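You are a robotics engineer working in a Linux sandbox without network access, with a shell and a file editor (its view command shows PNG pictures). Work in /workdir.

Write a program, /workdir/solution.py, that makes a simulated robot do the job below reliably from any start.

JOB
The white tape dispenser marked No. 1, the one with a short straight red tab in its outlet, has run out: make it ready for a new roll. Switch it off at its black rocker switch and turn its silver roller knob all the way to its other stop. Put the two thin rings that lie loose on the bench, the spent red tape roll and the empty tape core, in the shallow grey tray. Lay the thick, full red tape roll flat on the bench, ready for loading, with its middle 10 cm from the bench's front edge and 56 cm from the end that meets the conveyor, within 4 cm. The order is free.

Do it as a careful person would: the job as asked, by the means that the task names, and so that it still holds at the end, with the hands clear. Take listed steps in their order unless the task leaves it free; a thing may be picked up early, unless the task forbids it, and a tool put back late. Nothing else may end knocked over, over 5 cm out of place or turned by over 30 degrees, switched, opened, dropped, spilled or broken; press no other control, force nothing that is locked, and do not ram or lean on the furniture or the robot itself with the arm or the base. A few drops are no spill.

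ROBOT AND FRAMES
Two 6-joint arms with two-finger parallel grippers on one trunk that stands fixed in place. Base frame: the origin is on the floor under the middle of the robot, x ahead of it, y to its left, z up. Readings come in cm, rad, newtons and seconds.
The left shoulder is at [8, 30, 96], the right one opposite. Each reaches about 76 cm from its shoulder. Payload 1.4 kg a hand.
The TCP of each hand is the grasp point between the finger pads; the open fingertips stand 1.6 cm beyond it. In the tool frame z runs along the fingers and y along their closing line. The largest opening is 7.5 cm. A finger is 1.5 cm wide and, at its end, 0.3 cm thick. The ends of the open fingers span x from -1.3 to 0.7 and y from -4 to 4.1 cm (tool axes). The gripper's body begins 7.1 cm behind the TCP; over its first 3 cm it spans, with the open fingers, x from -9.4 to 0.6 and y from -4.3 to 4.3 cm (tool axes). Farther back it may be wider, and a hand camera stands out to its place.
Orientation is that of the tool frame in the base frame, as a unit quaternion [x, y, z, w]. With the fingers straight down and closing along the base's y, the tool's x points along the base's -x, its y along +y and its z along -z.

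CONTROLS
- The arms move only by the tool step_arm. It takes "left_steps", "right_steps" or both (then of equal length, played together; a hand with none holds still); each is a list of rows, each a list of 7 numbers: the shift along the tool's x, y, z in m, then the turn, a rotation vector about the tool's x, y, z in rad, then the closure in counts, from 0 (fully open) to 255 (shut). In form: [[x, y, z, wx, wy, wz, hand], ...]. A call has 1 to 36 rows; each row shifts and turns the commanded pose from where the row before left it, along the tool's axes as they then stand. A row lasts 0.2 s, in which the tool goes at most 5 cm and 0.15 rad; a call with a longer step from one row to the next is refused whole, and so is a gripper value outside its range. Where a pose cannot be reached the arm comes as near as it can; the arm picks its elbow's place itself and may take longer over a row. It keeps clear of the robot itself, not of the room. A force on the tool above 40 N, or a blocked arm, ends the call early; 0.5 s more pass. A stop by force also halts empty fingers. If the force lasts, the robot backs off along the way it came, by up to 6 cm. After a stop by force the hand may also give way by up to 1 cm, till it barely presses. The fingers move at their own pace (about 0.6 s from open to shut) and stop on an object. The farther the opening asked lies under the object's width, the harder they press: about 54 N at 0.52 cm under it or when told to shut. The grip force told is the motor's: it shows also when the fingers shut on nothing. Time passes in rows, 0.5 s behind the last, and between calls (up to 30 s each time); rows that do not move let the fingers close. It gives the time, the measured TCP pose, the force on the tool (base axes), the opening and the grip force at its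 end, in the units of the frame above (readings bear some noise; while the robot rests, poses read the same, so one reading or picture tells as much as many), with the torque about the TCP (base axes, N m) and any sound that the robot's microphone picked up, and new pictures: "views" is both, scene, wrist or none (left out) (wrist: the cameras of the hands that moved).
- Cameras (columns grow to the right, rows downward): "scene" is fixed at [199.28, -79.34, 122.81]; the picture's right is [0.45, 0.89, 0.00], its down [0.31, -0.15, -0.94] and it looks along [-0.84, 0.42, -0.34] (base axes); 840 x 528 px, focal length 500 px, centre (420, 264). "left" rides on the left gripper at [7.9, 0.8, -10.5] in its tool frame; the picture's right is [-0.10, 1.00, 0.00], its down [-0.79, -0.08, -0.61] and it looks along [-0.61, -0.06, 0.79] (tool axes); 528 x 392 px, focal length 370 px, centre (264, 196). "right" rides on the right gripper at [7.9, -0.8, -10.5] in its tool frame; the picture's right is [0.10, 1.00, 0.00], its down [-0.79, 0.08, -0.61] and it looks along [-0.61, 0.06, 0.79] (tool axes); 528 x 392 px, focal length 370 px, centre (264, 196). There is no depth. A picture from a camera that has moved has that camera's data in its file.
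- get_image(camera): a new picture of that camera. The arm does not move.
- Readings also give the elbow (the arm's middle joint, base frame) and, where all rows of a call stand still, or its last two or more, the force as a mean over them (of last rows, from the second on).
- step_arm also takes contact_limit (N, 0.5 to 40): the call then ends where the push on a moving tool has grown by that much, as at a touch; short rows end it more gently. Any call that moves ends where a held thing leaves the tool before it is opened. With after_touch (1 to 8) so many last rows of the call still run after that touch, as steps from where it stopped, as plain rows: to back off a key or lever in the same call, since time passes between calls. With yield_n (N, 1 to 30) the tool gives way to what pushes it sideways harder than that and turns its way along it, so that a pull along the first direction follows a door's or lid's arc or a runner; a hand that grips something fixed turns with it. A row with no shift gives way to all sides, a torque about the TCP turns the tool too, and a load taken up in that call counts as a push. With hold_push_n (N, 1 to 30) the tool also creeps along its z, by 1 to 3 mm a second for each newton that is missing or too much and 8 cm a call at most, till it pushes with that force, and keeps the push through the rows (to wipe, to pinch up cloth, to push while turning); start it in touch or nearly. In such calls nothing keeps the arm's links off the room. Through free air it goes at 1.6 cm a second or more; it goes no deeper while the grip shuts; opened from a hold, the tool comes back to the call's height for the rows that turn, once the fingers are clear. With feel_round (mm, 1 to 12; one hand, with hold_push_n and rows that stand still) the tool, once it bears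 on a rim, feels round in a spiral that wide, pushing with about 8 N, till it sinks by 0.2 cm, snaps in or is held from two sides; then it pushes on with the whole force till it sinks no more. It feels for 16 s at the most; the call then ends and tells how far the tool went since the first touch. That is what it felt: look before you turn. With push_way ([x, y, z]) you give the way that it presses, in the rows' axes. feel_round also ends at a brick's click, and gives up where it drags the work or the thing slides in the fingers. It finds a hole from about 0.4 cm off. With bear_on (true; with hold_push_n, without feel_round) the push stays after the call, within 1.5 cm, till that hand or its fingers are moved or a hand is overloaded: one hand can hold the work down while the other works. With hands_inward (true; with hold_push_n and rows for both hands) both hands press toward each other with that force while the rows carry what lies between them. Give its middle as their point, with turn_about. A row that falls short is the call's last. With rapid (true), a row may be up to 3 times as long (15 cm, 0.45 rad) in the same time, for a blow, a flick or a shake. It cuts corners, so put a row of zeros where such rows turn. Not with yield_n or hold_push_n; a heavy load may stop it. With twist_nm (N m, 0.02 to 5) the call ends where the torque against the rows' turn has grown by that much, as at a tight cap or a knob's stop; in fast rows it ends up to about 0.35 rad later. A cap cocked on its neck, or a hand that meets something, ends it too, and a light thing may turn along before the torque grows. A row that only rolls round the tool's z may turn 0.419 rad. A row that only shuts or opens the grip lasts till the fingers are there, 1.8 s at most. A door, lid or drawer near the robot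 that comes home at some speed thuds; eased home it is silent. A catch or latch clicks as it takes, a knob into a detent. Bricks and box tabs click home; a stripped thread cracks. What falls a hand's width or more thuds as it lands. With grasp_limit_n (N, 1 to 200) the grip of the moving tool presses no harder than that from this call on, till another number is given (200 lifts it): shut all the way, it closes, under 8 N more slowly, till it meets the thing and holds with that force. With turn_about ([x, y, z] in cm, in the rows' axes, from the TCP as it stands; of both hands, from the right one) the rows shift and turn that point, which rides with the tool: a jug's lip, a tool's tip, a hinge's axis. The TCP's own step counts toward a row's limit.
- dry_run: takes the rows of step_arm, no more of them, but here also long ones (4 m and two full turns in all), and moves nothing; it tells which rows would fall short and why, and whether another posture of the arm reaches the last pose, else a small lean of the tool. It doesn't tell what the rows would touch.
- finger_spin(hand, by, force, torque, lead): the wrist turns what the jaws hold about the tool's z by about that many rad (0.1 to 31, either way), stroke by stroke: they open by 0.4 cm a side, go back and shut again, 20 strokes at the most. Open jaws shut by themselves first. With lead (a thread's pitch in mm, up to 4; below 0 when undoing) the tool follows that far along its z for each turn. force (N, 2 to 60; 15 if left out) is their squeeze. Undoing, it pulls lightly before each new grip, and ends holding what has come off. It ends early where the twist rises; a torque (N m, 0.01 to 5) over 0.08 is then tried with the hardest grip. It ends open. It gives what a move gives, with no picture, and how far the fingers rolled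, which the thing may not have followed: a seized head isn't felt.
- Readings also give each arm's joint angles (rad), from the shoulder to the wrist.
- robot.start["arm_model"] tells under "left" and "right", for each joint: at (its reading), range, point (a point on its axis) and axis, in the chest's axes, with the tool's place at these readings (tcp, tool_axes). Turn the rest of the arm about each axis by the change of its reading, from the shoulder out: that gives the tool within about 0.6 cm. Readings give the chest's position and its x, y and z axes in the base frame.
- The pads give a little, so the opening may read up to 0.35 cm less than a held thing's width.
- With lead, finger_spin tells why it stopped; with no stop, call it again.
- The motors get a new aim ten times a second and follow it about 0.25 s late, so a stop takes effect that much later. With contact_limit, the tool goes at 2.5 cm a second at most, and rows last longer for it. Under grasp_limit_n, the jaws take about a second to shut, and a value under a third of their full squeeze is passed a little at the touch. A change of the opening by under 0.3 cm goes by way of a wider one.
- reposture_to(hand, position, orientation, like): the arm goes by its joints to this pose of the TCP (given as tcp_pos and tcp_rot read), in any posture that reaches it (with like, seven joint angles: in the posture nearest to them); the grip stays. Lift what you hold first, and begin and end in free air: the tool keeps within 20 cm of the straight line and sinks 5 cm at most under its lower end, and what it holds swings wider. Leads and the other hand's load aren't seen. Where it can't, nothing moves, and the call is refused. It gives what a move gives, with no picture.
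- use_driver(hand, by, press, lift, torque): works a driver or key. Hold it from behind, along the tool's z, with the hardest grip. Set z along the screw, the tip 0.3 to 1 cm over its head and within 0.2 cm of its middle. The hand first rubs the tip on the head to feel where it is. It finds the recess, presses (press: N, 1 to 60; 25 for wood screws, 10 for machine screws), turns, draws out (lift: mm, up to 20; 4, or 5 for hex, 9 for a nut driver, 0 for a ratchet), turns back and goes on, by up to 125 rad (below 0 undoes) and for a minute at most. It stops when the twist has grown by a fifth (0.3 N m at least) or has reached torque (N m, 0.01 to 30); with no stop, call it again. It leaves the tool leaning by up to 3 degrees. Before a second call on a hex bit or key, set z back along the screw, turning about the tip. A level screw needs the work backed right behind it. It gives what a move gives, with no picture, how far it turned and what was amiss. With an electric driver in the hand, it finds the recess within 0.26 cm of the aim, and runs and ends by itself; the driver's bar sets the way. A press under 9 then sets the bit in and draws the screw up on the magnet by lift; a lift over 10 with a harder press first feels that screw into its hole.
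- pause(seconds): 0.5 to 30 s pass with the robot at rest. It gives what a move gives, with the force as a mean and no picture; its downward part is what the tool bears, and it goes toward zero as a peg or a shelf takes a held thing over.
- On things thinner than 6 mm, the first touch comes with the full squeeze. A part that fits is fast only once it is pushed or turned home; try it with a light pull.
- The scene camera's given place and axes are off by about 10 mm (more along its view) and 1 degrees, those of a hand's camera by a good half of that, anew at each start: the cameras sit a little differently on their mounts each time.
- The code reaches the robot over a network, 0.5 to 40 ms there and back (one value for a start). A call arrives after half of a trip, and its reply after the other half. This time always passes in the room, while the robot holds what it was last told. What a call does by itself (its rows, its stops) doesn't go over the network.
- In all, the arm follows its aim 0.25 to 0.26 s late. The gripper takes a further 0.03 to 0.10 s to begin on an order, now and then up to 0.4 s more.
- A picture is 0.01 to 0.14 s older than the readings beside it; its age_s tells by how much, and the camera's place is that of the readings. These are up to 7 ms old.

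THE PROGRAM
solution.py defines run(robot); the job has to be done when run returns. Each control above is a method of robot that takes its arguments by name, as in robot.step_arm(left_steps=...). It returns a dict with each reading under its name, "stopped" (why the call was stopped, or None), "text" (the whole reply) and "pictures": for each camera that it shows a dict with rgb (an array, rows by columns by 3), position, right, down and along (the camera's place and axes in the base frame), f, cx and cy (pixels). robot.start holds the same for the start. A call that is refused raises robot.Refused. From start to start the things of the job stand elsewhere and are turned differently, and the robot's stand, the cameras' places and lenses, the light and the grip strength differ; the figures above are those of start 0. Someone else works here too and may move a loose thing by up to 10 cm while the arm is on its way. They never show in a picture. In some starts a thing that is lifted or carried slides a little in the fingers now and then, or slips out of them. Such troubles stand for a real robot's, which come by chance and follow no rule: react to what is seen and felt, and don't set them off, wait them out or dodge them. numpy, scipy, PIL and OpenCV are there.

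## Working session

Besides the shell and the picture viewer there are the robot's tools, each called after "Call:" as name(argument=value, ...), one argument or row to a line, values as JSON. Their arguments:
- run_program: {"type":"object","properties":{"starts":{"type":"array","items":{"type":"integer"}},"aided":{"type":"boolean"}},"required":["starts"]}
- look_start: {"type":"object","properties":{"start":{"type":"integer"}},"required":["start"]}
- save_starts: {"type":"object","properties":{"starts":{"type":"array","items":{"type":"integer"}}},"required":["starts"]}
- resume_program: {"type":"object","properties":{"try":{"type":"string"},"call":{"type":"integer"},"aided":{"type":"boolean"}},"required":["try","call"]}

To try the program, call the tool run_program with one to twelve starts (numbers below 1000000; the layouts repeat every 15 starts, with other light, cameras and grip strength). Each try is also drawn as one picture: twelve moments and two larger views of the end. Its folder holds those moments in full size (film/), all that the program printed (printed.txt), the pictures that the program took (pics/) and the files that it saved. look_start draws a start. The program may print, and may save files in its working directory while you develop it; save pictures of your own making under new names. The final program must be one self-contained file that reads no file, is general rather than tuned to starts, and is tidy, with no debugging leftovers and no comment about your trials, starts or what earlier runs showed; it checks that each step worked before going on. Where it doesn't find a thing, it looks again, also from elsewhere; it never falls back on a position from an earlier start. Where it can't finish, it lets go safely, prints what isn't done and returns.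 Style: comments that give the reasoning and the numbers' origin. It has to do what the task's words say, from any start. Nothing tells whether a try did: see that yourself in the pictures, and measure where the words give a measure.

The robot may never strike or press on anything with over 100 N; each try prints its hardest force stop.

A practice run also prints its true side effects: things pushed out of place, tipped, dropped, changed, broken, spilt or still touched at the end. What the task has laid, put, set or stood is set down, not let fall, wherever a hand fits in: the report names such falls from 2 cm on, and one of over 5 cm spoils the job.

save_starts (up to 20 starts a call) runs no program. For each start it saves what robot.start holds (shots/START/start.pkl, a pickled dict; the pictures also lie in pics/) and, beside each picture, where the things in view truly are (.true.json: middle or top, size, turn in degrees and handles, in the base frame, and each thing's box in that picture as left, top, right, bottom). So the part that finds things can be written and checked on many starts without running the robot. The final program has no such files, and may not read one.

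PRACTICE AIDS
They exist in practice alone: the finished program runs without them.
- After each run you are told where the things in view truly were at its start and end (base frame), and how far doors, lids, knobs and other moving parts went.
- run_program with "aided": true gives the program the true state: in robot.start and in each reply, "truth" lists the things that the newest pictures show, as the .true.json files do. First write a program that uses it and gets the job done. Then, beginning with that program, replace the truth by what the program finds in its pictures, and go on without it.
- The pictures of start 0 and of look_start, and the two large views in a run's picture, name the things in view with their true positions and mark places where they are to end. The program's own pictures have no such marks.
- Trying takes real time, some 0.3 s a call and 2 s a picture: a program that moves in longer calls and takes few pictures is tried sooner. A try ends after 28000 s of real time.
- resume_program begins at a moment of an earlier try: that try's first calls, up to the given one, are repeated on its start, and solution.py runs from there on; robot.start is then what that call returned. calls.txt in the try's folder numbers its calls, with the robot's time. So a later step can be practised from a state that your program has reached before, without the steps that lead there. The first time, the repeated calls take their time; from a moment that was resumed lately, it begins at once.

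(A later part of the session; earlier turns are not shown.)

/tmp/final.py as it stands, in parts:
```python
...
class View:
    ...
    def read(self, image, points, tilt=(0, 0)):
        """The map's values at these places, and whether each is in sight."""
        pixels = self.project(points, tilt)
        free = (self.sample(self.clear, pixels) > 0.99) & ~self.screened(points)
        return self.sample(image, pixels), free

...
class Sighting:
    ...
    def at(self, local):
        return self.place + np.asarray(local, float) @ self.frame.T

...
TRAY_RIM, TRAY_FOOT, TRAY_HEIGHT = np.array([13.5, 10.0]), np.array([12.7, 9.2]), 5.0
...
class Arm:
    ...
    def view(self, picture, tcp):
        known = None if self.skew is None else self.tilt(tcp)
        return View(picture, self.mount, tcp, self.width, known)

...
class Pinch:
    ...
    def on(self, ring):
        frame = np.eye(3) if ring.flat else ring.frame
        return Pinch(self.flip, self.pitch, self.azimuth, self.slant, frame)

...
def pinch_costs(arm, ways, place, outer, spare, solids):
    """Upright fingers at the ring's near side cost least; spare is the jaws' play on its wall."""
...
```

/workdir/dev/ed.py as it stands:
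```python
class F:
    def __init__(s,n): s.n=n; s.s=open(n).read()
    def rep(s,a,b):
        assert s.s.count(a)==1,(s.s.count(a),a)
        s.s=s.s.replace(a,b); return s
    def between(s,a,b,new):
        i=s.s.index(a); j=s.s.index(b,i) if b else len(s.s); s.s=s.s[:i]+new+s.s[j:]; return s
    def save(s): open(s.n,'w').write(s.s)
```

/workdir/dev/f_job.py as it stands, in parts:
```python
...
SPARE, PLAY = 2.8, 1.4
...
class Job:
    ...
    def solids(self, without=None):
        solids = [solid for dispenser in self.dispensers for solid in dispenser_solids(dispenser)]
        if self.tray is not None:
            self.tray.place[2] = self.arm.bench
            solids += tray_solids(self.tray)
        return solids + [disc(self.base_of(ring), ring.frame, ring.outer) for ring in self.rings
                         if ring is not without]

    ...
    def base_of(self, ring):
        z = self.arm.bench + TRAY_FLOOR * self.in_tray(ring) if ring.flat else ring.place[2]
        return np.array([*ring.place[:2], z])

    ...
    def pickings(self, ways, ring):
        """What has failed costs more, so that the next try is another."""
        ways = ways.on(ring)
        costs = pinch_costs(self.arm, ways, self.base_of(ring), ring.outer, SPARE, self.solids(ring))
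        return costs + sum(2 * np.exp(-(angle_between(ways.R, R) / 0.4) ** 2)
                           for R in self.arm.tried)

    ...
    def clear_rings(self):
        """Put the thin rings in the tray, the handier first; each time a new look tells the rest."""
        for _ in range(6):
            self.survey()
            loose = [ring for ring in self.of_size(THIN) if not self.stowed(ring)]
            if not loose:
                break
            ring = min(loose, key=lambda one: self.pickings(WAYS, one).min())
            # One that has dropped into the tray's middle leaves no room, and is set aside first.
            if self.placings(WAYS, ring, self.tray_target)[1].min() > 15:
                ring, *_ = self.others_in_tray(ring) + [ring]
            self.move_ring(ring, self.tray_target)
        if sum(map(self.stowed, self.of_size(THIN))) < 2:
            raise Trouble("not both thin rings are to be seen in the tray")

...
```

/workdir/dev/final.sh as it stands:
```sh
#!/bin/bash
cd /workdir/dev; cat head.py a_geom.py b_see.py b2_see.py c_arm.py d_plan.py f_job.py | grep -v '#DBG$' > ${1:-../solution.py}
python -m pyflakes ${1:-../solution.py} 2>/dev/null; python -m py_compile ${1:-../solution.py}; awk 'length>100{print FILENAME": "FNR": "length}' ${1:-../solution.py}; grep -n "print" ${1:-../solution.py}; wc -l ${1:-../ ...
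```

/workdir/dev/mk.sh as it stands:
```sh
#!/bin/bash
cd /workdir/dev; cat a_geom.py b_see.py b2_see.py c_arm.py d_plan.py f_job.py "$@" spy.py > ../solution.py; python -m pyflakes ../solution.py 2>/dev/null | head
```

```bash
cd /workdir/dev; sed -n 301,560p b_see.py; cat b2_see.py
```

```text
        guess.place += shift
        tries.append(fit(guess))
        if tries[-1].fit > 0.82 and tries[-1].seen > 0.45:
            break
    return distinct(tries, np.inf)[0]


CELL = 0.5  # cm a pixel of the plan views


def plan_grid(x_range, y_range):
    return np.stack(np.meshgrid(np.arange(*x_range, CELL), np.arange(*y_range, CELL), [0.0],
                                indexing="ij"), -1)[:, :, 0]


def sweep(view, image, heights, grid, templates, apart, most):
    """The best places for a template in the picture laid out as a plan.

    templates are (yaw, zones); a zone is (mask, weight) and scores the mean of the map on its
    part in sight. With two heights the map has to be high at both, as on an upright body.
    """
    top = np.full(grid.shape[:2], -9.0)
    how = np.zeros(grid.shape[:2] + (3,))
    tilts = (-view.doubt, 0, view.doubt) if view.doubt > 0.03 else (0,)
    for tilt in itertools.product(tilts, repeat=2):
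        layers, free = zip(*(view.read(image, grid + z * UP, tilt) for z in heights))
        free = np.all(free, 0).astype(np.float32)
        plan = np.min(layers, 0) * free
        for yaw, zones in templates:
            score = 0
            for mask, weight in zones:
                kernel = (mask / mask.sum()).astype(np.float32)
                share, total = (cv2.filter2D(m, -1, kernel, borderType=cv2.BORDER_CONSTANT)
                                for m in (free, plan))
                # What is out of sight counts as a little evidence for nothing in particular.
                score = score + weight * (total + 0.4 * 0.25 * (1 - share)) / (0.25 + 0.75 * share)
            better = score > top
            top[better], how[better] = score[better], (yaw, *tilt)
    guesses = []
    for _ in range(most):
        at = np.unravel_index(top.argmax(), top.shape)
        if top[at] < 0.3:
            break
        guesses.append(Sighting([*grid[at][:2], heights[0], *how[at]], top[at]))
        top[np.linalg.norm(grid - grid[at], axis=-1) < apart] = -9
    return guesses


def template_axes(radius, yaw=0.0):
    x, y, _ = np.moveaxis(plan_grid((-radius, radius + CELL), (-radius, radius + CELL))
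                          @ about(UP, yaw), -1, 0)
    return x, y


def ramp(image, low, high):
    return np.clip((image - low) / (high - low), 0, 1)


# Rings (cm). All are wound on the usual 3 inch core and are as high as the tape is wide.
BORE, RING_HEIGHT = 3.8, 2.0
THIN, THICK = 4.22, 6.25  # outer radius of the two thin rings and of the full roll


class Ring(Sighting):
    def __init__(self, outer, *sighting):
        super().__init__(*sighting)
        self.outer, self.wall = outer, outer - BORE


def ring_edges(outer):
    def model(eye):
        angles = np.linspace(0, 2 * np.pi, 60, endpoint=False)
        facing = level(angles) @ eye
        outside, inside = angles[facing > outer + 1.5], angles[facing < BORE - 1.5]
        # The foot of the inner wall shows only where the ray to it passes through the hole.
        foot = BORE * level(inside)
        through = np.linalg.norm((foot + (eye - foot) * RING_HEIGHT / eye[2])[:, :2], axis=1)
        return np.vstack([arc(outer, RING_HEIGHT, angles[facing < outer], -1, 2),
                          arc(BORE, RING_HEIGHT, angles[facing > BORE], 1, 2),
                          arc(outer, 0, outside, -1, 0),
                          arc(BORE, 0, inside[through < BORE - 0.5], 1, 0),
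                          arc(outer, RING_HEIGHT, outside, -1, 1),
                          arc(BORE, RING_HEIGHT, inside, 1, 1)])
    return model


def fit_ring(view, outer, guess, height, **options):
    """A ring's walls are redder than bench and tray. Its top is lighter than its walls, and
    redder or (where it burns out to white) lighter than what lies behind it."""
    red = np.minimum(view.red, 0.2)
    maps = [(red, 0.03), (view.light, 0.08), (red + 0.5 * view.red_light, 0.03)]
    seen = fit_edges(view, maps, ring_edges(outer), guess, height, **options)
    return Ring(outer, seen.state, seen.fit, seen.seen)


def reddish(view):
    """Spread a little, since a thin ring's top edge is nearly white."""
    return cv2.dilate(ramp(view.red, 0.04, 0.14), np.ones((5, 5)))


def find_flat_rings(view, outer, grid, height):
    radius = np.hypot(*template_axes(9))
    zones = [((radius > BORE - 0.1) & (radius < outer + 0.1), 1.0), (radius < 2.0, -0.6),
             (np.abs(radius - outer - 2.2) < 0.3, -0.6)]
    rings, middle = [], height[0] + RING_HEIGHT / 2
    for guess in sweep(view, reddish(view), [middle], grid, [(0, zones)], 3, 5):
        guess.state[2] = height[0]
        ring = fit_ring(view, outer, guess, height, reaches=MIDDLING)
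        # The model of the one size fits up to 0.7 of the edges of a ring of the other.
        if ring.fit > 0.75 and ring.seen > 0.35 and ring.place[2] < height[0] + 2.2:
            rings.append(ring)
    return distinct(rings, 5)


def leaning_guesses(view, outer, grid, floor, most):
    """Poses, leaning from the floor or lying on ring or rim, that are red with no red round them."""
    red = reddish(view)
    plan, free = view.read(red, grid + (floor + 3) * UP)
    places = grid[::2, ::2][cv2.blur(plan * free, (17, 17))[::2, ::2] > 0.06] + floor * UP
    circle = level(np.linspace(0, 2 * np.pi, 16, endpoint=False))
    body = np.vstack([(outer - 0.2) * circle + 0.3 * UP, (BORE + 0.2) * circle + 1.7 * UP])
    rays = unit(places + 3 * UP - view.eye)
    aside = unit(np.cross(rays, UP))
    across = circle[:, :2] @ np.stack([aside, np.cross(rays, aside)], 1)
    poses = [(0 * UP, RING_HEIGHT), (0 * UP, TRAY_HEIGHT)]
    poses += [(angle * axis, outer * np.sin(angle)) for angle in np.radians(np.arange(6, 91, 12))
              for axis in circle[::2 if angle < 0.4 else 1]]

    def redness(points):
        values, free = view.read(red, points)
        return np.where(free, values, 0.4).mean(1)
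    guesses = []
    for lean, z in poses if len(places) else ():
        frame = turn(lean)
        middles, axial = (places + z * UP + frame[:, 2])[:, None], np.abs(across @ frame[:, 2:])
        outline = outer * np.sqrt(1 - axial ** 2) + axial * RING_HEIGHT / 2
        facing = -rays @ frame[:, 2]  # the bore is seen through from a cosine of 0.5 on
        score = (redness(places[:, None] + z * UP + body @ frame.T)
                 - 0.6 * redness(middles + across * (outline + 1.2))
                 - 0.4 * redness(middles + 0.8 * across[:, ::4]) * (facing > 0.5)) * (facing > 0.15)
        if score.max() > 0.3:
            guesses.append(Sighting([*places[score.argmax()] + z * UP, 0, 0, 0, *lean[:2]],
                                    score.max()))
    return sorted(guesses, key=lambda guess: -guess.fit)[:most]


def find_leaning_rings(view, outer, grid, height):
    """A ring that has slipped out of the fingers may lean on the tray or on another ring."""
    rings, floor = [], height[0]
    for guess in leaning_guesses(view, outer, grid, floor, 12):
        ring = fit_ring(view, outer, guess, (guess.place[2], 2.0), reaches=MIDDLING)
        lowest = ring.place[2] - outer * np.hypot(*ring.frame[2, :2]) - floor
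        if ring.fit > 0.7 and ring.seen > 0.5 and -1.5 < lowest < TRAY_HEIGHT + 1.5:
            lies = np.linalg.norm(ring.lean) < 0.1 and lowest < 1.0
            rings.append(Ring(outer, ring.state[:6], ring.fit, ring.seen) if lies else ring)
    return distinct(rings, 5)


# The dispenser (cm), measured on pictures of it: the origin is on its top under the rocker's
# middle, x runs to its back and y to its left.
PANEL = (-1.3, 11.5, 1.7)        # the dark key panel: front, back, half width
HOUSING = (-2.4, 19.25, -2.7, 11.0)  # front, back, right, left
SLOT = (2.5, 3.3, 8.45)          # the reel's slot: front, right, left
HOUSING_HEIGHT = 15.4


def dispenser_edges(_eye):
    front, back, half = PANEL
    return np.vstack([
        line((front, -half + 0.3, 0), (front, half - 0.3, 0), (-1, 0, 0), 0, 16),
        line((back, -half + 0.3, 0), (back, half - 0.3, 0), (1, 0, 0), 0, 10),
        line((front + 0.3, -half, 0), (back - 0.3, -half, 0), (0, -1, 0), 0, 30),
        line((front + 0.3, half, 0), (back - 0.3, half, 0), (0, 1, 0), 0, 30),
        line((SLOT[0] + 1, SLOT[1], 0), (17, SLOT[1], 0), (0, -1, 0), 0, 16),
        line((SLOT[0] + 1, SLOT[2], 0), (17, SLOT[2], 0), (0, 1, 0), 0, 16),
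        line((SLOT[0], SLOT[1] + 0.5, 0), (SLOT[0], SLOT[2] - 0.5, 0), (-1, 0, 0), 0, 12),
        line((HOUSING[1], -1.5, 0), (HOUSING[1], 2, 0), (-1, 0, 0), 0, 8),
        line((0, HOUSING[3], 0), (17, HOUSING[3], 0), (0, -1, 0), 0, 10)])


def fit_dispenser(view, guess, height, **options):
    # Only steps up to white count, so that the keys and the lit display make no edges.
    white = np.percentile(view.light, 97)
    maps = [(ramp(view.light, white - 0.75, white), 0.1)]
    return fit_edges(view, maps, dispenser_edges, guess, height, **options)


def find_dispensers(view, grid, height):
    """A dispenser's top is white, with the dark panel and the dark slot in it."""
    templates = []
    for yaw in np.radians(np.arange(-42, 43, 6)):
        x, y = template_axes(22, yaw)
        panel = (x > PANEL[0]) & (x < PANEL[1]) & (np.abs(y) < PANEL[2])
        slot = (x > SLOT[0]) & (x < HOUSING[1]) & (y > SLOT[1]) & (y < SLOT[2])
        top = (x > HOUSING[0]) & (x < HOUSING[1]) & (y > HOUSING[2]) & (y < HOUSING[3])
        templates.append((yaw, [(top & ~panel & ~slot, 1.0), (panel, -0.6), (slot, -0.4)]))
    white = np.percentile(view.light, 97)
    bright = ramp(view.light, white - 0.55, white - 0.2) * ramp(view.red, -0.2, -0.08)
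    found = [fit_dispenser(view, guess, height)
             for guess in sweep(view, bright, [height[0]], grid, templates, 4, 4)]
    return distinct([d for d in found if d.fit > 0.78 and d.seen > 0.45], 8)


# The tray (cm): half length and half width at the rim and at the foot, and its height.
TRAY_RIM, TRAY_FOOT, TRAY_HEIGHT = np.array([13.5, 10.0]), np.array([12.7, 9.2]), 5.0


def tray_edges(eye):
    edges = []
    for axis, sign in ((0, -1), (0, 1), (1, -1), (1, 1)):
        out, along = sign * np.eye(3)[axis], np.eye(3)[1 - axis]

        def edge(half, z, channel):
            middle, run = out * half[axis] + z * UP, along * (half[1 - axis] - 2.5)
            return line(middle - run, middle + run, -out, channel, 22)
        wall = out * TRAY_HEIGHT - UP * (TRAY_RIM - TRAY_FOOT)[axis]
        if (eye - out * TRAY_FOOT[axis]) @ unit(wall) > 1.5:
            edges += [edge(TRAY_FOOT, 0, 0), edge(TRAY_RIM, TRAY_HEIGHT, 1)]
        else:
            edges.append(edge(TRAY_RIM, TRAY_HEIGHT, 0))
    return np.vstack(edges)


def fit_tray(view, guess, height, **options):
    """The tray is less green than the bench, and its rim is lighter than its outer wall."""
    maps = [(np.minimum(view.red, 0), 0.04), (view.light, 0.08)]
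    return fit_edges(view, maps, tray_edges, guess, height, **options)


def find_tray(view, grid, height, last=None, seen=0.4):
    """A corner alone fits crosswise too, so a tray that was seen before may not have turned far."""
    view, templates = view.without_red(), []
    for yaw in np.radians(np.arange(-90, 90, 10)):
        x, y = template_axes(20, yaw)
        beyond = np.maximum(np.abs(x) - TRAY_RIM[0], np.abs(y) - TRAY_RIM[1])
        templates.append((yaw, [(beyond < -3, 0.4), ((beyond < -0.5) & (beyond > -3), 0.6),
                                ((beyond > 0.5) & (beyond < 2.5), -1.0)]))
    grey = ramp(view.red, -0.2, -0.12) * ramp(-view.red, -0.12, -0.04)
    guesses = sweep(view, grey, [height[0], height[0] + TRAY_HEIGHT], grid, templates, 4, 4)
    found = [fit_tray(view, guess, height, reaches=WIDE)
             for guess in guesses + ([] if last is None else [last.anew()])]
    return distinct([t for t in found if t.fit > 0.82 and t.seen > seen
                     and (last is None or abs(np.cos(t.yaw - last.yaw)) > 0.7)], 99)


def tray_shows_at(view, tray):
    """From just over the tray only a stretch of its rim shows: green outside it, none inside."""
    x, y = template_axes(16)
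    beyond = np.maximum(np.abs(x) - TRAY_RIM[0], np.abs(y) - TRAY_RIM[1])

    def green_cells(margin):
        red, free = view.read(view.red, tray.at(np.dstack([x, y, 0 * x + TRAY_HEIGHT + margin / 2])))
        return np.sum(free & (red < -0.16) & (beyond < margin))
    print("   tray cells", green_cells(-1.3), green_cells(1.3))  #DBG
    return green_cells(-1.3) < 5 and green_cells(1.3) > 25


# The controls in the dispenser's axes (cm): the middle of the rocker's face and of the knob's top.
ROCKER, KNOB = np.array([0.0, 0.0, 0.65]), np.array([0.41, 5.8, 2.1])
KNOB_STOP = np.radians(70)  # the pointer at either stop, from straight back


def patch(view, dispenser, middle, half_length, half_width, cell):
    """A level patch of the picture as seen from above, or None if some of it is hidden."""
    x, y = (np.arange(-half, half + cell / 2, cell) for half in (half_length, half_width))
    local = np.stack(np.meshgrid(x, y, [0.0], indexing="ij"), -1)[:, :, 0] + middle
    values, free = view.read(view.light, dispenser.at(local), dispenser.tilt)
    return values if free.mean() > 0.95 else None


def rocker_is_off(view, dispenser):
    """True, False, or None if it can't be told.

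    The rocker's face tilts 7 degrees either way. From the front, its "I" and "O" marks (1.03 cm
    apart) look farther apart while the far "O" end is up, and closer once that end is down.
    """
    values = patch(view, dispenser, ROCKER, 1.3, 0.45, 0.025)
    if values is None:
        return None
    above = values.max(1) - np.median(values)
    labels, count = ndimage.label(above > max(0.5 * above.max(), 0.15))
    marks = [rows.mean() * 0.025 for rows in (np.flatnonzero(labels == i + 1) for i in range(count))
             if len(rows) > 12]
    if len(marks) != 2:
        return None
    eye = dispenser.local(view.place(dispenser.tilt)[0]) - ROCKER
    tilt = ((marks[1] - marks[0]) / 1.03 - 1) * eye[2] / -eye[0]
    print("   rocker", marks[1] - marks[0], np.degrees(tilt))  #DBG
    return None if not 0.04 < abs(tilt) < 0.25 else bool(tilt < 0)


def knob_pointer(view, dispenser):
    """The angle of the dark line on the knob, counter-clockwise from straight back, or None."""
    values = patch(view, dispenser, KNOB, 1.2, 1.2, 0.05)
    if values is None:
        return None
    x, y = np.mgrid[-17:18, -17:18] * 0.05
    best = 0.08, None
    for angle in np.radians(np.arange(-180, 180, 3)):
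        along, across = x * np.cos(angle) + y * np.sin(angle), y * np.cos(angle) - x * np.sin(angle)
        span = (along > 0.1) & (along < 0.7)
        zones = (span & (np.abs(across) < 0.06), span & (np.abs(across - 0.22) < 0.06),
                 span & (np.abs(across + 0.22) < 0.06), (np.hypot(along + 0.35, across) < 0.25))
        dark, *around = (cv2.matchTemplate(values, (zone / zone.sum()).astype(np.float32),
                                           cv2.TM_CCORR) for zone in zones)
        best = max(best, ((np.min(around, 0) - dark).max(), angle), key=lambda pair: pair[0])
    return best[1]


def hanging_tape(view, dispenser):
    """How much red hangs below the end of the outlet's tab (0 to 1), or None if out of sight.

    A short straight tab ends 8.3 cm before the rocker, 7.5 cm below the top; a long strip bends
    down there.
    """
    local = np.stack(np.meshgrid([-8.5], np.linspace(3.8, 7.8, 17), np.linspace(-10, -15, 11)), -1)
    values, free = view.read(view.red, dispenser.at(local[:, 0]), dispenser.tilt)
    if free.mean() < 0.4:
        return None
    return min(2 * np.mean(values[free] > 0.3), 1.0)


def best_line(evidence, middle, angles, offsets, span):
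    """The level line along which most evidence lies: its score, a point on it, and its normal."""
    best = 0.0, None, None
    for angle in angles:
        normal = level(angle)
        points = (middle + offsets[:, None, None] * normal
                  + span[:, None] * level(angle + np.pi / 2))
        values, free = evidence(points, normal)
        weights = values * free
        scores = weights.sum(1) / np.maximum(free.sum(1), len(span) / 2)
        k = scores.argmax()
        if scores[k] > best[0]:
            best = scores[k], weights[k] @ points[k] / weights[k].sum(), normal
    return best


def find_front_edge(view, tilt, z):
    """The bench's green top is lighter than its green front face. Gives (point, inward)."""
    green = ramp(-view.red, 0.1, 0.2)

    def evidence(points, inward):
        (top, free), (face, _), (a, _), (b, also_free) = (
            view.read(image, points + way * inward, tilt) for image in (view.light, green)
            for way in (0.6, -0.6))
        return ramp(top - face, 0.03, 0.3) * a * b, free & also_free
    score, point, inward = best_line(evidence, np.array([*view.tcp[:2], z]),
                                     np.radians(np.arange(-36, 37, 1.0)),
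                                     np.arange(-8, 35, 0.25), np.arange(-24.0, 25))
    print("   front", round(score, 2), point, inward)  #DBG
    return (point, inward) if score > 0.2 else None


def find_bench_end(view, front):
    """Where the green top meets the conveyor's white rail, just behind the front edge."""
    point, inward = front
    green = ramp(-view.red, 0.1, 0.2)
    rail = (1 - green) * ramp(-view.red, -0.2, -0.1) * ramp(
        view.light - np.median(view.light[green > 0.5]), 0.0, 0.2)

    def evidence(points, left):
        values, free = zip(*(view.read(image, points + way * left) for image, way in
                             ((green, 0.3), (rail, -0.3), (rail, -1.5), (rail, -3))))
        return np.prod(values, 0), free[0] & free[2]
    angle = np.arctan2(inward[1], inward[0]) + np.pi / 2
    score, end, _ = best_line(evidence, point + 8 * inward, angle + np.radians(np.arange(-6, 7, 2)),
                              np.arange(-15, 15, 0.2), np.arange(-7, 7.5, 0.5))
    print("   end", round(score, 2), end)  #DBG
    return end if score > 0.45 else None
```

```bash
cd /workdir/dev; cat > /tmp/e.py <<'E'
from ed import F
F('b_see.py').rep('''"""Poses, leaning from the floor or lying on ring or rim, that are red with no red round them."""''','''"""Poses, leaning or lying on a ring or the rim, that are red with no red round them."""''').rep('''        red, free = view.read(view.red, tray.at(np.dstack([x, y, 0 * x + TRAY_HEIGHT + margin / 2])))
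''','''        cells = np.dstack([x, y, np.full_like(x, TRAY_HEIGHT + margin / 2)])
        red, free = view.read(view.red, tray.at(cells))
''').save()
F('f_job.py').rep('''        ways = ways.on(ring)
        costs = pinch_costs(self.arm, ways, self.base_of(ring), ring.outer, SPARE, self.solids(ring))
''','''        ways, solids = ways.on(ring), self.solids(ring)
        costs = pinch_costs(self.arm, ways, self.base_of(ring), ring.outer, SPARE, solids)
''').rep('''"""Put the thin rings in the tray, the handier first; each time a new look tells the rest."""''','''"""Put the thin rings in the tray, the handier first, with a new look after each."""''').save()
E
PYTHONPATH=. python /tmp/e.py; ./final.sh /tmp/final.py; ./mk.sh
```

```text
1750:            print(f"Not done: {name} ({trouble}).")
1750 /tmp/final.py
```

Call:
run_program(
  starts=[70,101,108,110,111,113,114,117,118,122],
)

```text
start 70: the program ran to its end; ended at 344 s after 220 calls; force stops 0; side effects: none; picture: runs/026_start70/film.png
truly, at the start (base frame, cm): first dispenser power switch middle [56.2, -31.1, 93.9], turned to 7.0 degrees (shut -7.0, open 7.0); first dispenser roller knob middle [55.8, -25.3, 94.6], turned to 70.0 degrees (shut -70.0, open 70.0); spent tape roll middle [59.2, -10.7, 79.0], turned 179.0 degrees; waste tray middle [70.0, 9.0, 80.5], turned -90.0 degrees; empty tape core middle [70.4, -8.1, 79.0], turned -78.0 degrees; tape roll middle [63.2, 32.7, 79.0], turned -180.0 degrees; tape tab middle [51.1, -25.9, 85.9], its own corners [[48.0, -25.3, 85.6], [48.3, -27.3, 85.6], [54.2, -26.5, 86.0], [53.9, -24.5, 86.0]], 100% lying open; short tape strip middle [52.5, -39.9, 78.8], its own corners [[60.5, -37.9, 74.6], [60.7, -39.9, 74.6],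 [56.0, -40.5, 86.0], [55.8, -38.5, 86.0]], 56% lying open; second dispenser roller knob middle [57.6, -39.3, 94.6], turned to 70.0 degrees (shut -70.0, open 70.0); first tape dispenser middle [63.3, -25.9, 85.7], turned -82.0 degrees; second dispenser power switch middle [58.0, -45.1, 93.9], turned to 7.0 degrees (shut -7.0, open 7.0); tape scrap middle [55.5, -49.9, 78.0], its own corners [[53.3, -48.5, 78.1], [52.9, -50.2, 78.1], [57.7, -51.3, 78.0], [58.1, -49.5, 78.0]], 100% lying open; second tape dispenser middle [65.1, -39.9, 85.7], turned -82.0 degrees; first dispenser reel hub middle [71.5, -23.8, 91.0], turned to 0.0 degrees (shut 0.0, open 360.0); second dispenser reel hub middle [73.3, -37.8, 91.0], turned to 0.1 degrees (shut 0.0, open 360.0); cable clip box middle [81.5, 30.4, 86.4], turned -89.0 degrees
truly, at the end (base frame, cm): first dispenser power switch middle [56.2, -31.1, 93.9], turned to -7.0 degrees (shut -7.0, open 7.0); first dispenser roller knob middle [55.8, -25.3, 94.6], turned to -70.0 degrees (shut -70.0, open 70.0); spent tape roll middle [69.3, 14.0, 79.4], turned -174.0 degrees; waste tray middle [70.3, 9.1, 80.5], turned -90.0 degrees; empty tape core middle [64.9, 6.5, 79.4], turned -105.0 degrees; tape roll middle [64.0, -8.0, 79.0], turned 109.0 degrees; tape tab middle [51.1, -25.9, 85.9], its own corners [[48.0, -25.3, 85.6], [48.3, -27.3, 85.6], [54.2, -26.5, 86.0], [53.9, -24.5, 86.0]], 100% lying open; second dispenser roller knob middle [57.6, -39.3, 94.6], turned to 70.0 degrees (shut -70.0, open 70.0); first dispenser feed key middle [58.7, -30.7, 93.6], slid to -0.0 (shut 0.0, open 0.2); first dispenser tab length key middle [60.6, -30.5, 93.6], slid to -0.0 (shut 0.0, open 0.2); second dispenser power switch middle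 [58.0, -45.1, 93.9], turned to 7.0 degrees (shut -7.0, open 7.0); short tape strip middle [52.5, -39.9, 78.8], its own corners [[60.5, -37.9, 74.6], [60.7, -39.9, 74.6], [56.0, -40.5, 86.0], [55.8, -38.5, 86.0]], 56% lying open; first dispenser short length key middle [62.5, -30.2, 93.6], slid to -0.0 (shut 0.0, open 0.2); second dispenser feed key middle [60.5, -44.7, 93.6], slid to -0.0 (shut 0.0, open 0.2); first dispenser long length key middle [64.3, -30.0, 93.6], slid to -0.0 (shut 0.0, open 0.2); first tape dispenser middle [63.2, -25.9, 85.7], turned -82.0 degrees
truly, parts that move: first dispenser power switch turns from -7 (shut) to 7 (open) degrees: 7 at the start, -7 to 7 on the way, -7 at the end; first dispenser roller knob turns from -70 (shut) to 70 (open) degrees: 70 at the start, -70 to 70 on the way, -70 at the end; second dispenser roller knob turns from -70 (shut) to 70 (open) degrees: 70 at the start, 70 to 70 on the way, 70 at the end; second dispenser power switch turns from -7 (shut) to 7 (open) degrees: 7 at the start, 7 to 7 on the way, 7 at the end; first dispenser reel hub turns from 0 (shut) to 360 (open) degrees: 0 at the start, 0 to 0 on the way, 0 at the end; second dispenser reel hub turns from 0 (shut) to 360 (open) degrees: 0.1 at the start, 0.1 to 0.1 on the way, 0.1 at the end; first dispenser feed key slides from 0 (shut) to 2 (open) mm: -0 at the start, -0 to -0 on the way, -0 at the end; first dispenser tab length key slides from 0 (shut) to 2 (open) mm: -0 at the start, -0 to -0 on the way, -0 at the end
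calls 221 time 343.6 real 353 cpu 48

start 101: the program ran to its end; ended at 332 s after 210 calls; force stops 1, the hardest at 40 N; side effects: none; picture: runs/026_start101/film.png
truly, at the start (base frame, cm): first dispenser roller knob middle [45.8, -25.3, 94.6], turned to 70.0 degrees (shut -70.0, open 70.0); spent tape roll middle [49.8, -9.5, 79.0], turned -8.0 degrees; waste tray middle [60.0, 9.0, 80.5], turned -90.0 degrees; empty tape core middle [60.0, -9.0, 79.0], turned -90.0 degrees; tape roll middle [52.3, 26.9, 79.0], turned 86.0 degrees; bench dispenser corner top [98.0, -12.0, 78.0], turned -90.0 degrees; tape tab middle [41.1, -25.9, 85.9], its own corners [[38.0, -25.3, 85.6], [38.3, -27.3, 85.6], [44.2, -26.5, 86.0], [43.9, -24.5, 86.0]], 100% lying open; short tape strip middle [42.5, -39.9, 78.8], its own corners [[50.5, -37.9, 74.6], [50.7, -39.9, 74.6], [46.0, -40.5, 86.0], [45.8, -38.5, 86.0]], 56% lying open; second dispenser roller knob middle [47.6, -39.3, 94.6], turned to 70.0 degrees (shut -70.0, open 70.0); first tape dispenser middle [53.3, -25.9, 85.7], turned -82.0 degrees; second tape dispenser middle [55.1, -39.9, 85.7], turned -82.0 degrees; tape scrap middle [45.5, -49.9, 78.0], its own corners [[43.3, -48.5, 78.1], [42.9, -50.2, 78.1], [47.7, -51.3, 78.0], [48.1, -49.5, 78.0]], 100% lying open; first dispenser mode switch middle [59.8, -29.3, 93.9], turned to -7.0 degrees (shut -7.0, open 7.0); first dispenser reel hub middle [61.5, -23.8, 91.0], turned to 0.0 degrees (shut 0.0, open 360.0); cable clip box middle [71.5, 30.4, 86.4], turned -89.0 degrees; cable clip box middle [71.5, 30.6, 83.2], turned -91.0 degrees
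truly, at the end (base frame, cm): first dispenser power switch middle [46.2, -31.0, 93.9], turned to -7.0 degrees (shut -7.0, open 7.0); first dispenser roller knob middle [45.8, -25.3, 94.6], turned to -70.0 degrees (shut -70.0, open 70.0); spent tape roll middle [55.7, 8.9, 79.4], turned 22.0 degrees; waste tray middle [59.9, 9.0, 80.5], turned -90.0 degrees; empty tape core middle [66.8, 12.8, 79.4], turned -85.0 degrees; tape roll middle [53.9, -9.7, 79.0], turned 28.0 degrees; bench dispenser corner top [98.0, -12.0, 78.0], turned -90.0 degrees; tape tab middle [41.1, -25.9, 85.9], its own corners [[38.0, -25.3, 85.6], [38.3, -27.3, 85.6], [44.2, -26.5, 86.0], [43.9, -24.5, 86.0]], 100% lying open; first dispenser feed key middle [48.7, -30.7, 93.6], slid to -0.0 (shut 0.0, open 0.2); second dispenser roller knob middle [47.6, -39.3, 94.6], turned to 70.0 degrees (shut -70.0, open 70.0); first dispenser tab length key middle [50.6, -30.5, 93.6], slid to -0.0 (shut 0.0, open 0.2); first dispenser short length key middle [52.5, -30.2, 93.6], slid to -0.0 (shut 0.0, open 0.2); second dispenser power switch middle [48.0, -45.1, 93.9], turned to 7.0 degrees (shut -7.0, open 7.0); first dispenser long length key middle [54.4, -30.0, 93.6], slid to -0.0 (shut 0.0, open 0.2); short tape strip middle [42.5, -39.9, 78.8], its own corners [[50.5, -37.9, 74.6], [50.7, -39.9, 74.6], [46.0, -40.5, 86.0], [45.8, -38.5, 86.0]], 56% lying open; first tape dispenser middle [53.3, -25.9, 85.7], turned -82.0 degrees
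truly, parts that move: first dispenser roller knob turns from -70 (shut) to 70 (open) degrees: 70 at the start, -70 to 70 on the way, -70 at the end; second dispenser roller knob turns from -70 (shut) to 70 (open) degrees: 70 at the start, 70 to 70 on the way, 70 at the end; first dispenser mode switch turns from -7 (shut) to 7 (open) degrees: -7 at the start, -7 to -7 on the way, -7 at the end; first dispenser reel hub turns from 0 (shut) to 360 (open) degrees: 0 at the start, 0 to 0 on the way, 0 at the end; first dispenser power switch turns from -7 (shut) to 7 (open) degrees: 7 at the start, -7 to 7 on the way, -7 at the end; first dispenser feed key slides from 0 (shut) to 2 (open) mm: -0 at the start, -0 to -0 on the way, -0 at the end; first dispenser tab length key slides from 0 (shut) to 2 (open) mm: -0 at the start, -0 to -0 on the way, -0 at the end; second dispenser power switch turns from -7 (shut) to 7 (open) degrees: 7 at the start, 7 to 7 on the way, 7 at the end
calls 211 time 331.9 real 354 cpu 54

start 108: the program ran to its end; ended at 304 s after 184 calls; force stops 0; side effects: none; picture: runs/026_start108/film.png
truly, at the start (base frame, cm): first dispenser power switch middle [46.2, -31.1, 93.9], turned to 7.0 degrees (shut -7.0, open 7.0); first dispenser roller knob middle [45.8, -25.3, 94.6], turned to 70.0 degrees (shut -70.0, open 70.0); spent tape roll middle [48.7, -9.7, 79.0], turned 32.0 degrees; waste tray middle [60.0, 9.0, 80.5], turned -90.0 degrees; empty tape core middle [60.0, -9.0, 79.0], turned -90.0 degrees; tape roll middle [54.2, 29.5, 79.0], turned -89.0 degrees; tape tab middle [41.1, -25.9, 85.9], its own corners [[38.0, -25.3, 85.6], [38.3, -27.3, 85.6], [44.2, -26.5, 86.0], [43.9, -24.5, 86.0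]], 100% lying open; short tape strip middle [42.5, -39.9, 78.8], its own corners [[50.5, -37.9, 74.6], [50.7, -39.9, 74.6], [46.0, -40.5, 86.0], [45.8, -38.5, 86.0]], 56% lying open; first dispenser feed key middle [48.7, -30.7, 93.6], slid to -0.0 (shut 0.0, open 0.2); second dispenser roller knob middle [47.6, -39.3, 94.6], turned to 70.0 degrees (shut -70.0, open 70.0); first tape dispenser middle [53.3, -25.9, 85.7], turned -82.0 degrees; second dispenser power switch middle [48.0, -45.1, 93.9], turned to 7.0 degrees (shut -7.0, open 7.0); tape scrap middle [45.5, -49.9, 78.0], its own corners [[43.3, -48.5, 78.1], [42.9, -50.2, 78.1], [47.7, -51.3, 78.0], [48.1, -49.5, 78.0]], 100% lying open; second tape dispenser middle [55.1, -39.9, 85.7], turned -82.0 degrees; first dispenser mode switch middle [59.8, -29.3, 93.9], turned to -7.0 degrees (shut -7.0, open 7.0); cable clip box middle [71.5, 30.4, 86.4], turned -89.0 degrees
truly, at the end (base frame, cm): first dispenser power switch middle [46.2, -31.1, 93.9], turned to -7.0 degrees (shut -7.0, open 7.0); first dispenser roller knob middle [45.8, -25.3, 94.6], turned to -70.0 degrees (shut -70.0, open 70.0); spent tape roll middle [54.2, 8.1, 79.4], turned 58.0 degrees; waste tray middle [59.2, 8.5, 80.5], turned -90.0 degrees; empty tape core middle [63.3, 8.5, 79.4], turned -48.0 degrees; tape roll middle [53.5, -8.9, 79.0], turned -99.0 degrees; tape tab middle [41.1, -25.9, 85.9], its own corners [[38.0, -25.3, 85.6], [38.3, -27.3, 85.6], [44.2, -26.5, 86.0], [43.9, -24.5, 86.0]], 100% lying open; first dispenser feed key middle [48.7, -30.7, 93.6], slid to -0.0 (shut 0.0, open 0.2); second dispenser roller knob middle [47.6, -39.3, 94.6], turned to 70.0 degrees (shut -70.0, open 70.0); first dispenser tab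 length key middle [50.6, -30.5, 93.6], slid to -0.0 (shut 0.0, open 0.2); first dispenser short length key middle [52.5, -30.2, 93.6], slid to -0.0 (shut 0.0, open 0.2); second dispenser power switch middle [48.0, -45.1, 93.9], turned to 7.0 degrees (shut -7.0, open 7.0); first dispenser long length key middle [54.4, -30.0, 93.6], slid to -0.0 (shut 0.0, open 0.2); short tape strip middle [42.5, -39.9, 78.8], its own corners [[50.5, -37.9, 74.6], [50.7, -39.9, 74.6], [46.0, -40.5, 86.0], [45.8, -38.5, 86.0]], 56% lying open; first tape dispenser middle [53.3, -25.9, 85.7], turned -82.0 degrees; first dispenser mode switch middle [59.8, -29.3, 93.9], turned to -7.0 degrees (shut -7.0, open 7.0)
truly, parts that move: first dispenser power switch turns from -7 (shut) to 7 (open) degrees: 7 at the start, -7 to 7 on the way, -7 at the end; first dispenser roller knob turns from -70 (shut) to 70 (open) degrees: 70 at the start, -70 to 70 on the way, -70 at the end; first dispenser feed key slides from 0 (shut) to 2 (open) mm: -0 at the start, -0 to -0 on the way, -0 at the end; second dispenser roller knob turns from -70 (shut) to 70 (open) degrees: 70 at the start, 70 to 70 on the way, 70 at the end; second dispenser power switch turns from -7 (shut) to 7 (open) degrees: 7 at the start, 7 to 7 on the way, 7 at the end; first dispenser mode switch turns from -7 (shut) to 7 (open) degrees: -7 at the start, -7 to -7 on the way, -7 at the end; first dispenser tab length key slides from 0 (shut) to 2 (open) mm: -0 at the start, -0 to -0 on the way, -0 at the end; first dispenser short length key slides from 0 (shut) to 2 (open) mm: -0 at the start, -0 to -0 on the way, -0 at the end
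calls 185 time 303.7 real 357 cpu 68

start 110: the program ran to its end; ended at 287 s after 186 calls; force stops 0; side effects: none; picture: runs/026_start110/film.png
truly, at the start (base frame, cm): first dispenser power switch middle [51.2, -26.1, 93.9], turned to 7.0 degrees (shut -7.0, open 7.0); first dispenser roller knob middle [50.8, -20.3, 94.6], turned to 70.0 degrees (shut -70.0, open 70.0); spent tape roll middle [53.0, -3.4, 79.0], turned 73.0 degrees; waste tray middle [65.0, 14.0, 80.5], turned -90.0 degrees; empty tape core middle [65.0, -4.0, 79.0], turned -90.0 degrees; tape roll middle [55.6, 33.9, 79.0], turned 88.0 degrees; tape tab middle [46.1, -20.9, 85.9], its own corners [[43.0, -20.3, 85.6], [43.3, -22.3, 85.6], [49.2, -21.5, 86.0], [48.9, -19.5, 86.0]], 100% lying open; short tape strip middle [47.5, -34.9, 78.8], its own corners [[55.5, -32.9, 74.6], [55.7, -34.9, 74.6], [51.0, -35.5, 86.0], [50.8, -33.5, 86.0]], 56% lying open; second dispenser roller knob middle [52.6, -34.3, 94.6], turned to 70.0 degrees (shut -70.0, open 70.0); second dispenser power switch middle [53.0, -40.1, 93.9], turned to 7.0 degrees (shut -7.0, open 7.0); first tape dispenser middle [58.3, -20.9, 85.7], turned -82.0 degrees; second tape dispenser middle [60.1, -34.9, 85.7], turned -82.0 degrees; first dispenser mode switch middle [64.8, -24.3, 93.9], turned to -7.0 degrees (shut -7.0, open 7.0); cable clip box middle [76.5, 35.4, 86.4], turned -89.0 degrees; cable clip box middle [76.5, 35.6, 83.2], turned -91.0 degrees; first dispenser reel hub middle [66.5, -18.8, 91.0], turned to 0.0 degrees (shut 0.0, open 360.0)
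truly, at the end (base frame, cm): first dispenser power switch middle [51.2, -26.0, 93.9], turned to -7.0 degrees (shut -7.0, open 7.0); first dispenser roller knob middle [50.8, -20.3, 94.6], turned to -69.9 degrees (shut -70.0, open 70.0); spent tape roll middle [59.8, 13.2, 79.4], turned 104.0 degrees; waste tray middle [65.3, 13.6, 80.5], turned -90.0 degrees; empty tape core middle [72.3, 17.3, 79.4], turned -80.0 degrees; tape roll middle [58.4, -3.4, 79.0], turned 84.0 degrees; bench dispenser corner top [103.0, -7.0, 78.0], turned -90.0 degrees; tape tab middle [46.1, -20.9, 85.9], its own corners [[43.0, -20.3, 85.6], [43.3, -22.3, 85.6], [49.2, -21.5, 86.0], [48.9, -19.5, 86.0]], 100% lying open; second dispenser roller knob middle [52.6, -34.3, 94.6], turned to 70.0 degrees (shut -70.0, open 70.0); first dispenser feed key middle [53.7, -25.7, 93.6], slid to -0.0 (shut 0.0, open 0.2); second dispenser power switch middle [53.0, -40.1, 93.9], turned to 7.0 degrees (shut -7.0, open 7.0); first dispenser tab length key middle [55.6, -25.5, 93.6], slid to -0.0 (shut 0.0, open 0.2); second dispenser feed key middle [55.5, -39.7, 93.6], slid to -0.0 (shut 0.0, open 0.2); first dispenser short length key middle [57.5, -25.2, 93.6], slid to -0.0 (shut 0.0, open 0.2); short tape strip middle [47.5, -34.9, 78.8], its own corners [[55.5, -32.9, 74.6], [55.7, -34.9, 74.6], [51.0, -35.5, 86.0], [50.8, -33.5, 86.0]], 56% lying open; second dispenser tab length key middle [57.4, -39.5, 93.6], slid to -0.0 (shut 0.0, open 0.2)
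truly, parts that move: first dispenser power switch turns from -7 (shut) to 7 (open) degrees: 7 at the start, -7 to 7 on the way, -7 at the end; first dispenser roller knob turns from -70 (shut) to 70 (open) degrees: 70 at the start, -70 to 70 on the way, -69.9 at the end; second dispenser roller knob turns from -70 (shut) to 70 (open) degrees: 70 at the start, 70 to 70 on the way, 70 at the end; second dispenser power switch turns from -7 (shut) to 7 (open) degrees: 7 at the start, 7 to 7 on the way, 7 at the end; first dispenser mode switch turns from -7 (shut) to 7 (open) degrees: -7 at the start, -7 to -7 on the way, -7 at the end; first dispenser reel hub turns from 0 (shut) to 360 (open) degrees: 0 at the start, 0 to 0 on the way, 0 at the end; first dispenser feed key slides from 0 (shut) to 2 (open) mm: -0 at the start, -0 to -0 on the way, -0 at the end; first dispenser tab length key slides from 0 (shut) to 2 (open) mm: -0 at the start, -0 to -0 on the way, -0 at the end
calls 187 time 287.2 real 312 cpu 47

start 111: the program ran to its end; ended at 324 s after 204 calls; force stops 0; side effects: none; picture: runs/026_start111/film.png
truly, at the start (base frame, cm): first dispenser power switch middle [51.2, -26.1, 93.9], turned to 7.0 degrees (shut -7.0, open 7.0); first dispenser roller knob middle [50.8, -20.3, 94.6], turned to 70.0 degrees (shut -70.0, open 70.0); spent tape roll middle [54.5, -4.0, 79.0], turned -90.0 degrees; waste tray middle [65.0, 14.0, 80.5], turned -90.0 degrees; empty tape core middle [65.0, -4.0, 79.0], turned -90.0 degrees; tape roll middle [54.6, 33.6, 79.0], turned 173.0 degrees; short tape strip middle [47.5, -34.9, 78.8], its own corners [[55.5, -32.9, 74.6], [55.7, -34.9, 74.6], [51.0, -35.5, 86.0], [50.8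, -33.5, 86.0]], 56% lying open; second dispenser roller knob middle [52.6, -34.3, 94.6], turned to 70.0 degrees (shut -70.0, open 70.0); second dispenser power switch middle [53.0, -40.1, 93.9], turned to 7.0 degrees (shut -7.0, open 7.0); first tape dispenser middle [58.3, -20.9, 85.7], turned -82.0 degrees; second tape dispenser middle [60.1, -34.9, 85.7], turned -82.0 degrees; cable clip box middle [76.5, 35.4, 86.4], turned -89.0 degrees; cable clip box middle [76.5, 35.6, 83.2], turned -91.0 degrees; cloudy plastic tub middle [76.5, 35.5, 83.5], turned -90.0 degrees; first dispenser reel hub middle [66.5, -18.8, 91.0], turned to 0.0 degrees (shut 0.0, open 360.0); second dispenser reel hub middle [68.3, -32.8, 91.0], turned to 0.1 degrees (shut 0.0, open 360.0)
truly, at the end (base frame, cm): first dispenser power switch middle [51.2, -26.1, 93.9], turned to -7.0 degrees (shut -7.0, open 7.0); first dispenser roller knob middle [50.8, -20.3, 94.6], turned to -70.0 degrees (shut -70.0, open 70.0); spent tape roll middle [59.0, 13.4, 79.4], turned -71.0 degrees; waste tray middle [64.8, 14.3, 80.5], turned -91.0 degrees; empty tape core middle [69.9, 17.3, 79.4], turned -73.0 degrees; tape roll middle [58.9, -2.9, 79.0], turned 155.0 degrees; bench dispenser corner top [103.0, -7.0, 78.0], turned -90.0 degrees; second dispenser roller knob middle [52.6, -34.3, 94.6], turned to 70.0 degrees (shut -70.0, open 70.0); tape tab middle [46.1, -20.9, 85.9], its own corners [[43.0, -20.3, 85.6], [43.3, -22.3, 85.6], [49.2, -21.5, 86.0], [48.9, -19.5, 86.0]], 100% lying open; first dispenser feed key middle [53.7, -25.7, 93.6], slid to -0.0 (shut 0.0, open 0.2); second dispenser power switch middle [53.0, -40.1, 93.9], turned to 7.0 degrees (shut -7.0, open 7.0); first dispenser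 tab length key middle [55.6, -25.5, 93.6], slid to -0.0 (shut 0.0, open 0.2); second dispenser feed key middle [55.5, -39.7, 93.6], slid to -0.0 (shut 0.0, open 0.2); first dispenser short length key middle [57.5, -25.2, 93.6], slid to -0.0 (shut 0.0, open 0.2); short tape strip middle [47.5, -34.9, 78.8], its own corners [[55.5, -32.9, 74.6], [55.7, -34.9, 74.6], [51.0, -35.5, 86.0], [50.8, -33.5, 86.0]], 56% lying open; second dispenser tab length key middle [57.4, -39.5, 93.6], slid to -0.0 (shut 0.0, open 0.2)
truly, parts that move: first dispenser power switch turns from -7 (shut) to 7 (open) degrees: 7 at the start, -7 to 7 on the way, -7 at the end; first dispenser roller knob turns from -70 (shut) to 70 (open) degrees: 70 at the start, -70 to 70 on the way, -70 at the end; second dispenser roller knob turns from -70 (shut) to 70 (open) degrees: 70 at the start, 70 to 70 on the way, 70 at the end; second dispenser power switch turns from -7 (shut) to 7 (open) degrees: 7 at the start, 7 to 7 on the way, 7 at the end; first dispenser reel hub turns from 0 (shut) to 360 (open) degrees: 0 at the start, 0 to 0 on the way, 0 at the end; second dispenser reel hub turns from 0 (shut) to 360 (open) degrees: 0.1 at the start, 0.1 to 0.1 on the way, 0.1 at the end; first dispenser feed key slides from 0 (shut) to 2 (open) mm: -0 at the start, -0 to -0 on the way, -0 at the end; first dispenser tab length key slides from 0 (shut) to 2 (open) mm: -0 at the start, -0 to -0 on the way, -0 at the end
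calls 205 time 324.4 real 367 cpu 66

start 113: the program ran to its end; ended at 283 s after 186 calls; force stops 0; side effects: none; picture: runs/026_start113/film.png
truly, at the start (base frame, cm): first dispenser roller knob middle [55.8, -15.3, 94.6], turned to 70.0 degrees (shut -70.0, open 70.0); spent tape roll middle [58.7, 1.7, 79.0], turned -77.0 degrees; waste tray middle [72.9, 18.6, 80.5], turned 92.0 degrees; empty tape core middle [70.0, 1.0, 79.0], turned -90.0 degrees; tape roll middle [63.0, 37.0, 79.0], turned -90.0 degrees; bench dispenser corner top [108.0, -2.0, 78.0], turned -90.0 degrees; short tape strip middle [52.5, -29.9, 78.8], its own corners [[60.5, -27.9, 74.6], [60.7, -29.9, 74.6], [56.0, -30.5, 86.0], [55.8, -28.5, 86.0]], 56% lying open; second dispenser roller knob middle [57.6, -29.3, 94.6], turned to 70.0 degrees (shut -70.0, open 70.0); tape scrap middle [55.5, -39.9, 78.0], its own corners [[53.3, -38.5, 78.1], [52.9, -40.2, 78.1], [57.7, -41.3, 78.0], [58.1, -39.5, 78.0]], 100% lying open; tape scrap middle [55.1, -44.6, 78.0], its own corners [[53.4, -44.1, 78.0], [53.9, -46.0, 78.0], [56.9, -45.1, 78.0], [56.3, -43.2, 78.0]], 100% lying open; tape scrap middle [55.2, -47.1, 77.8], its own corners [[53.8, -46.7, 77.0], [53.8, -48.7, 77.3], [57.4, -47.4, 78.0], [56.7, -45.5, 78.0]], 100% lying open; second tape dispenser middle [65.1, -29.9, 85.7], turned -82.0 degrees; first tape dispenser middle [63.3, -15.9, 85.7], turned -82.0 degrees; second dispenser mode switch middle [71.6, -33.3, 93.9], turned to -7.0 degrees (shut -7.0, open 7.0); first dispenser mode switch middle [69.8, -19.3, 93.9], turned to -7.0 degrees (shut -7.0, open 7.0); second dispenser reel hub middle [73.3, -27.8, 91.0], turned to 0.1 degrees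 (shut 0.0, open 360.0)
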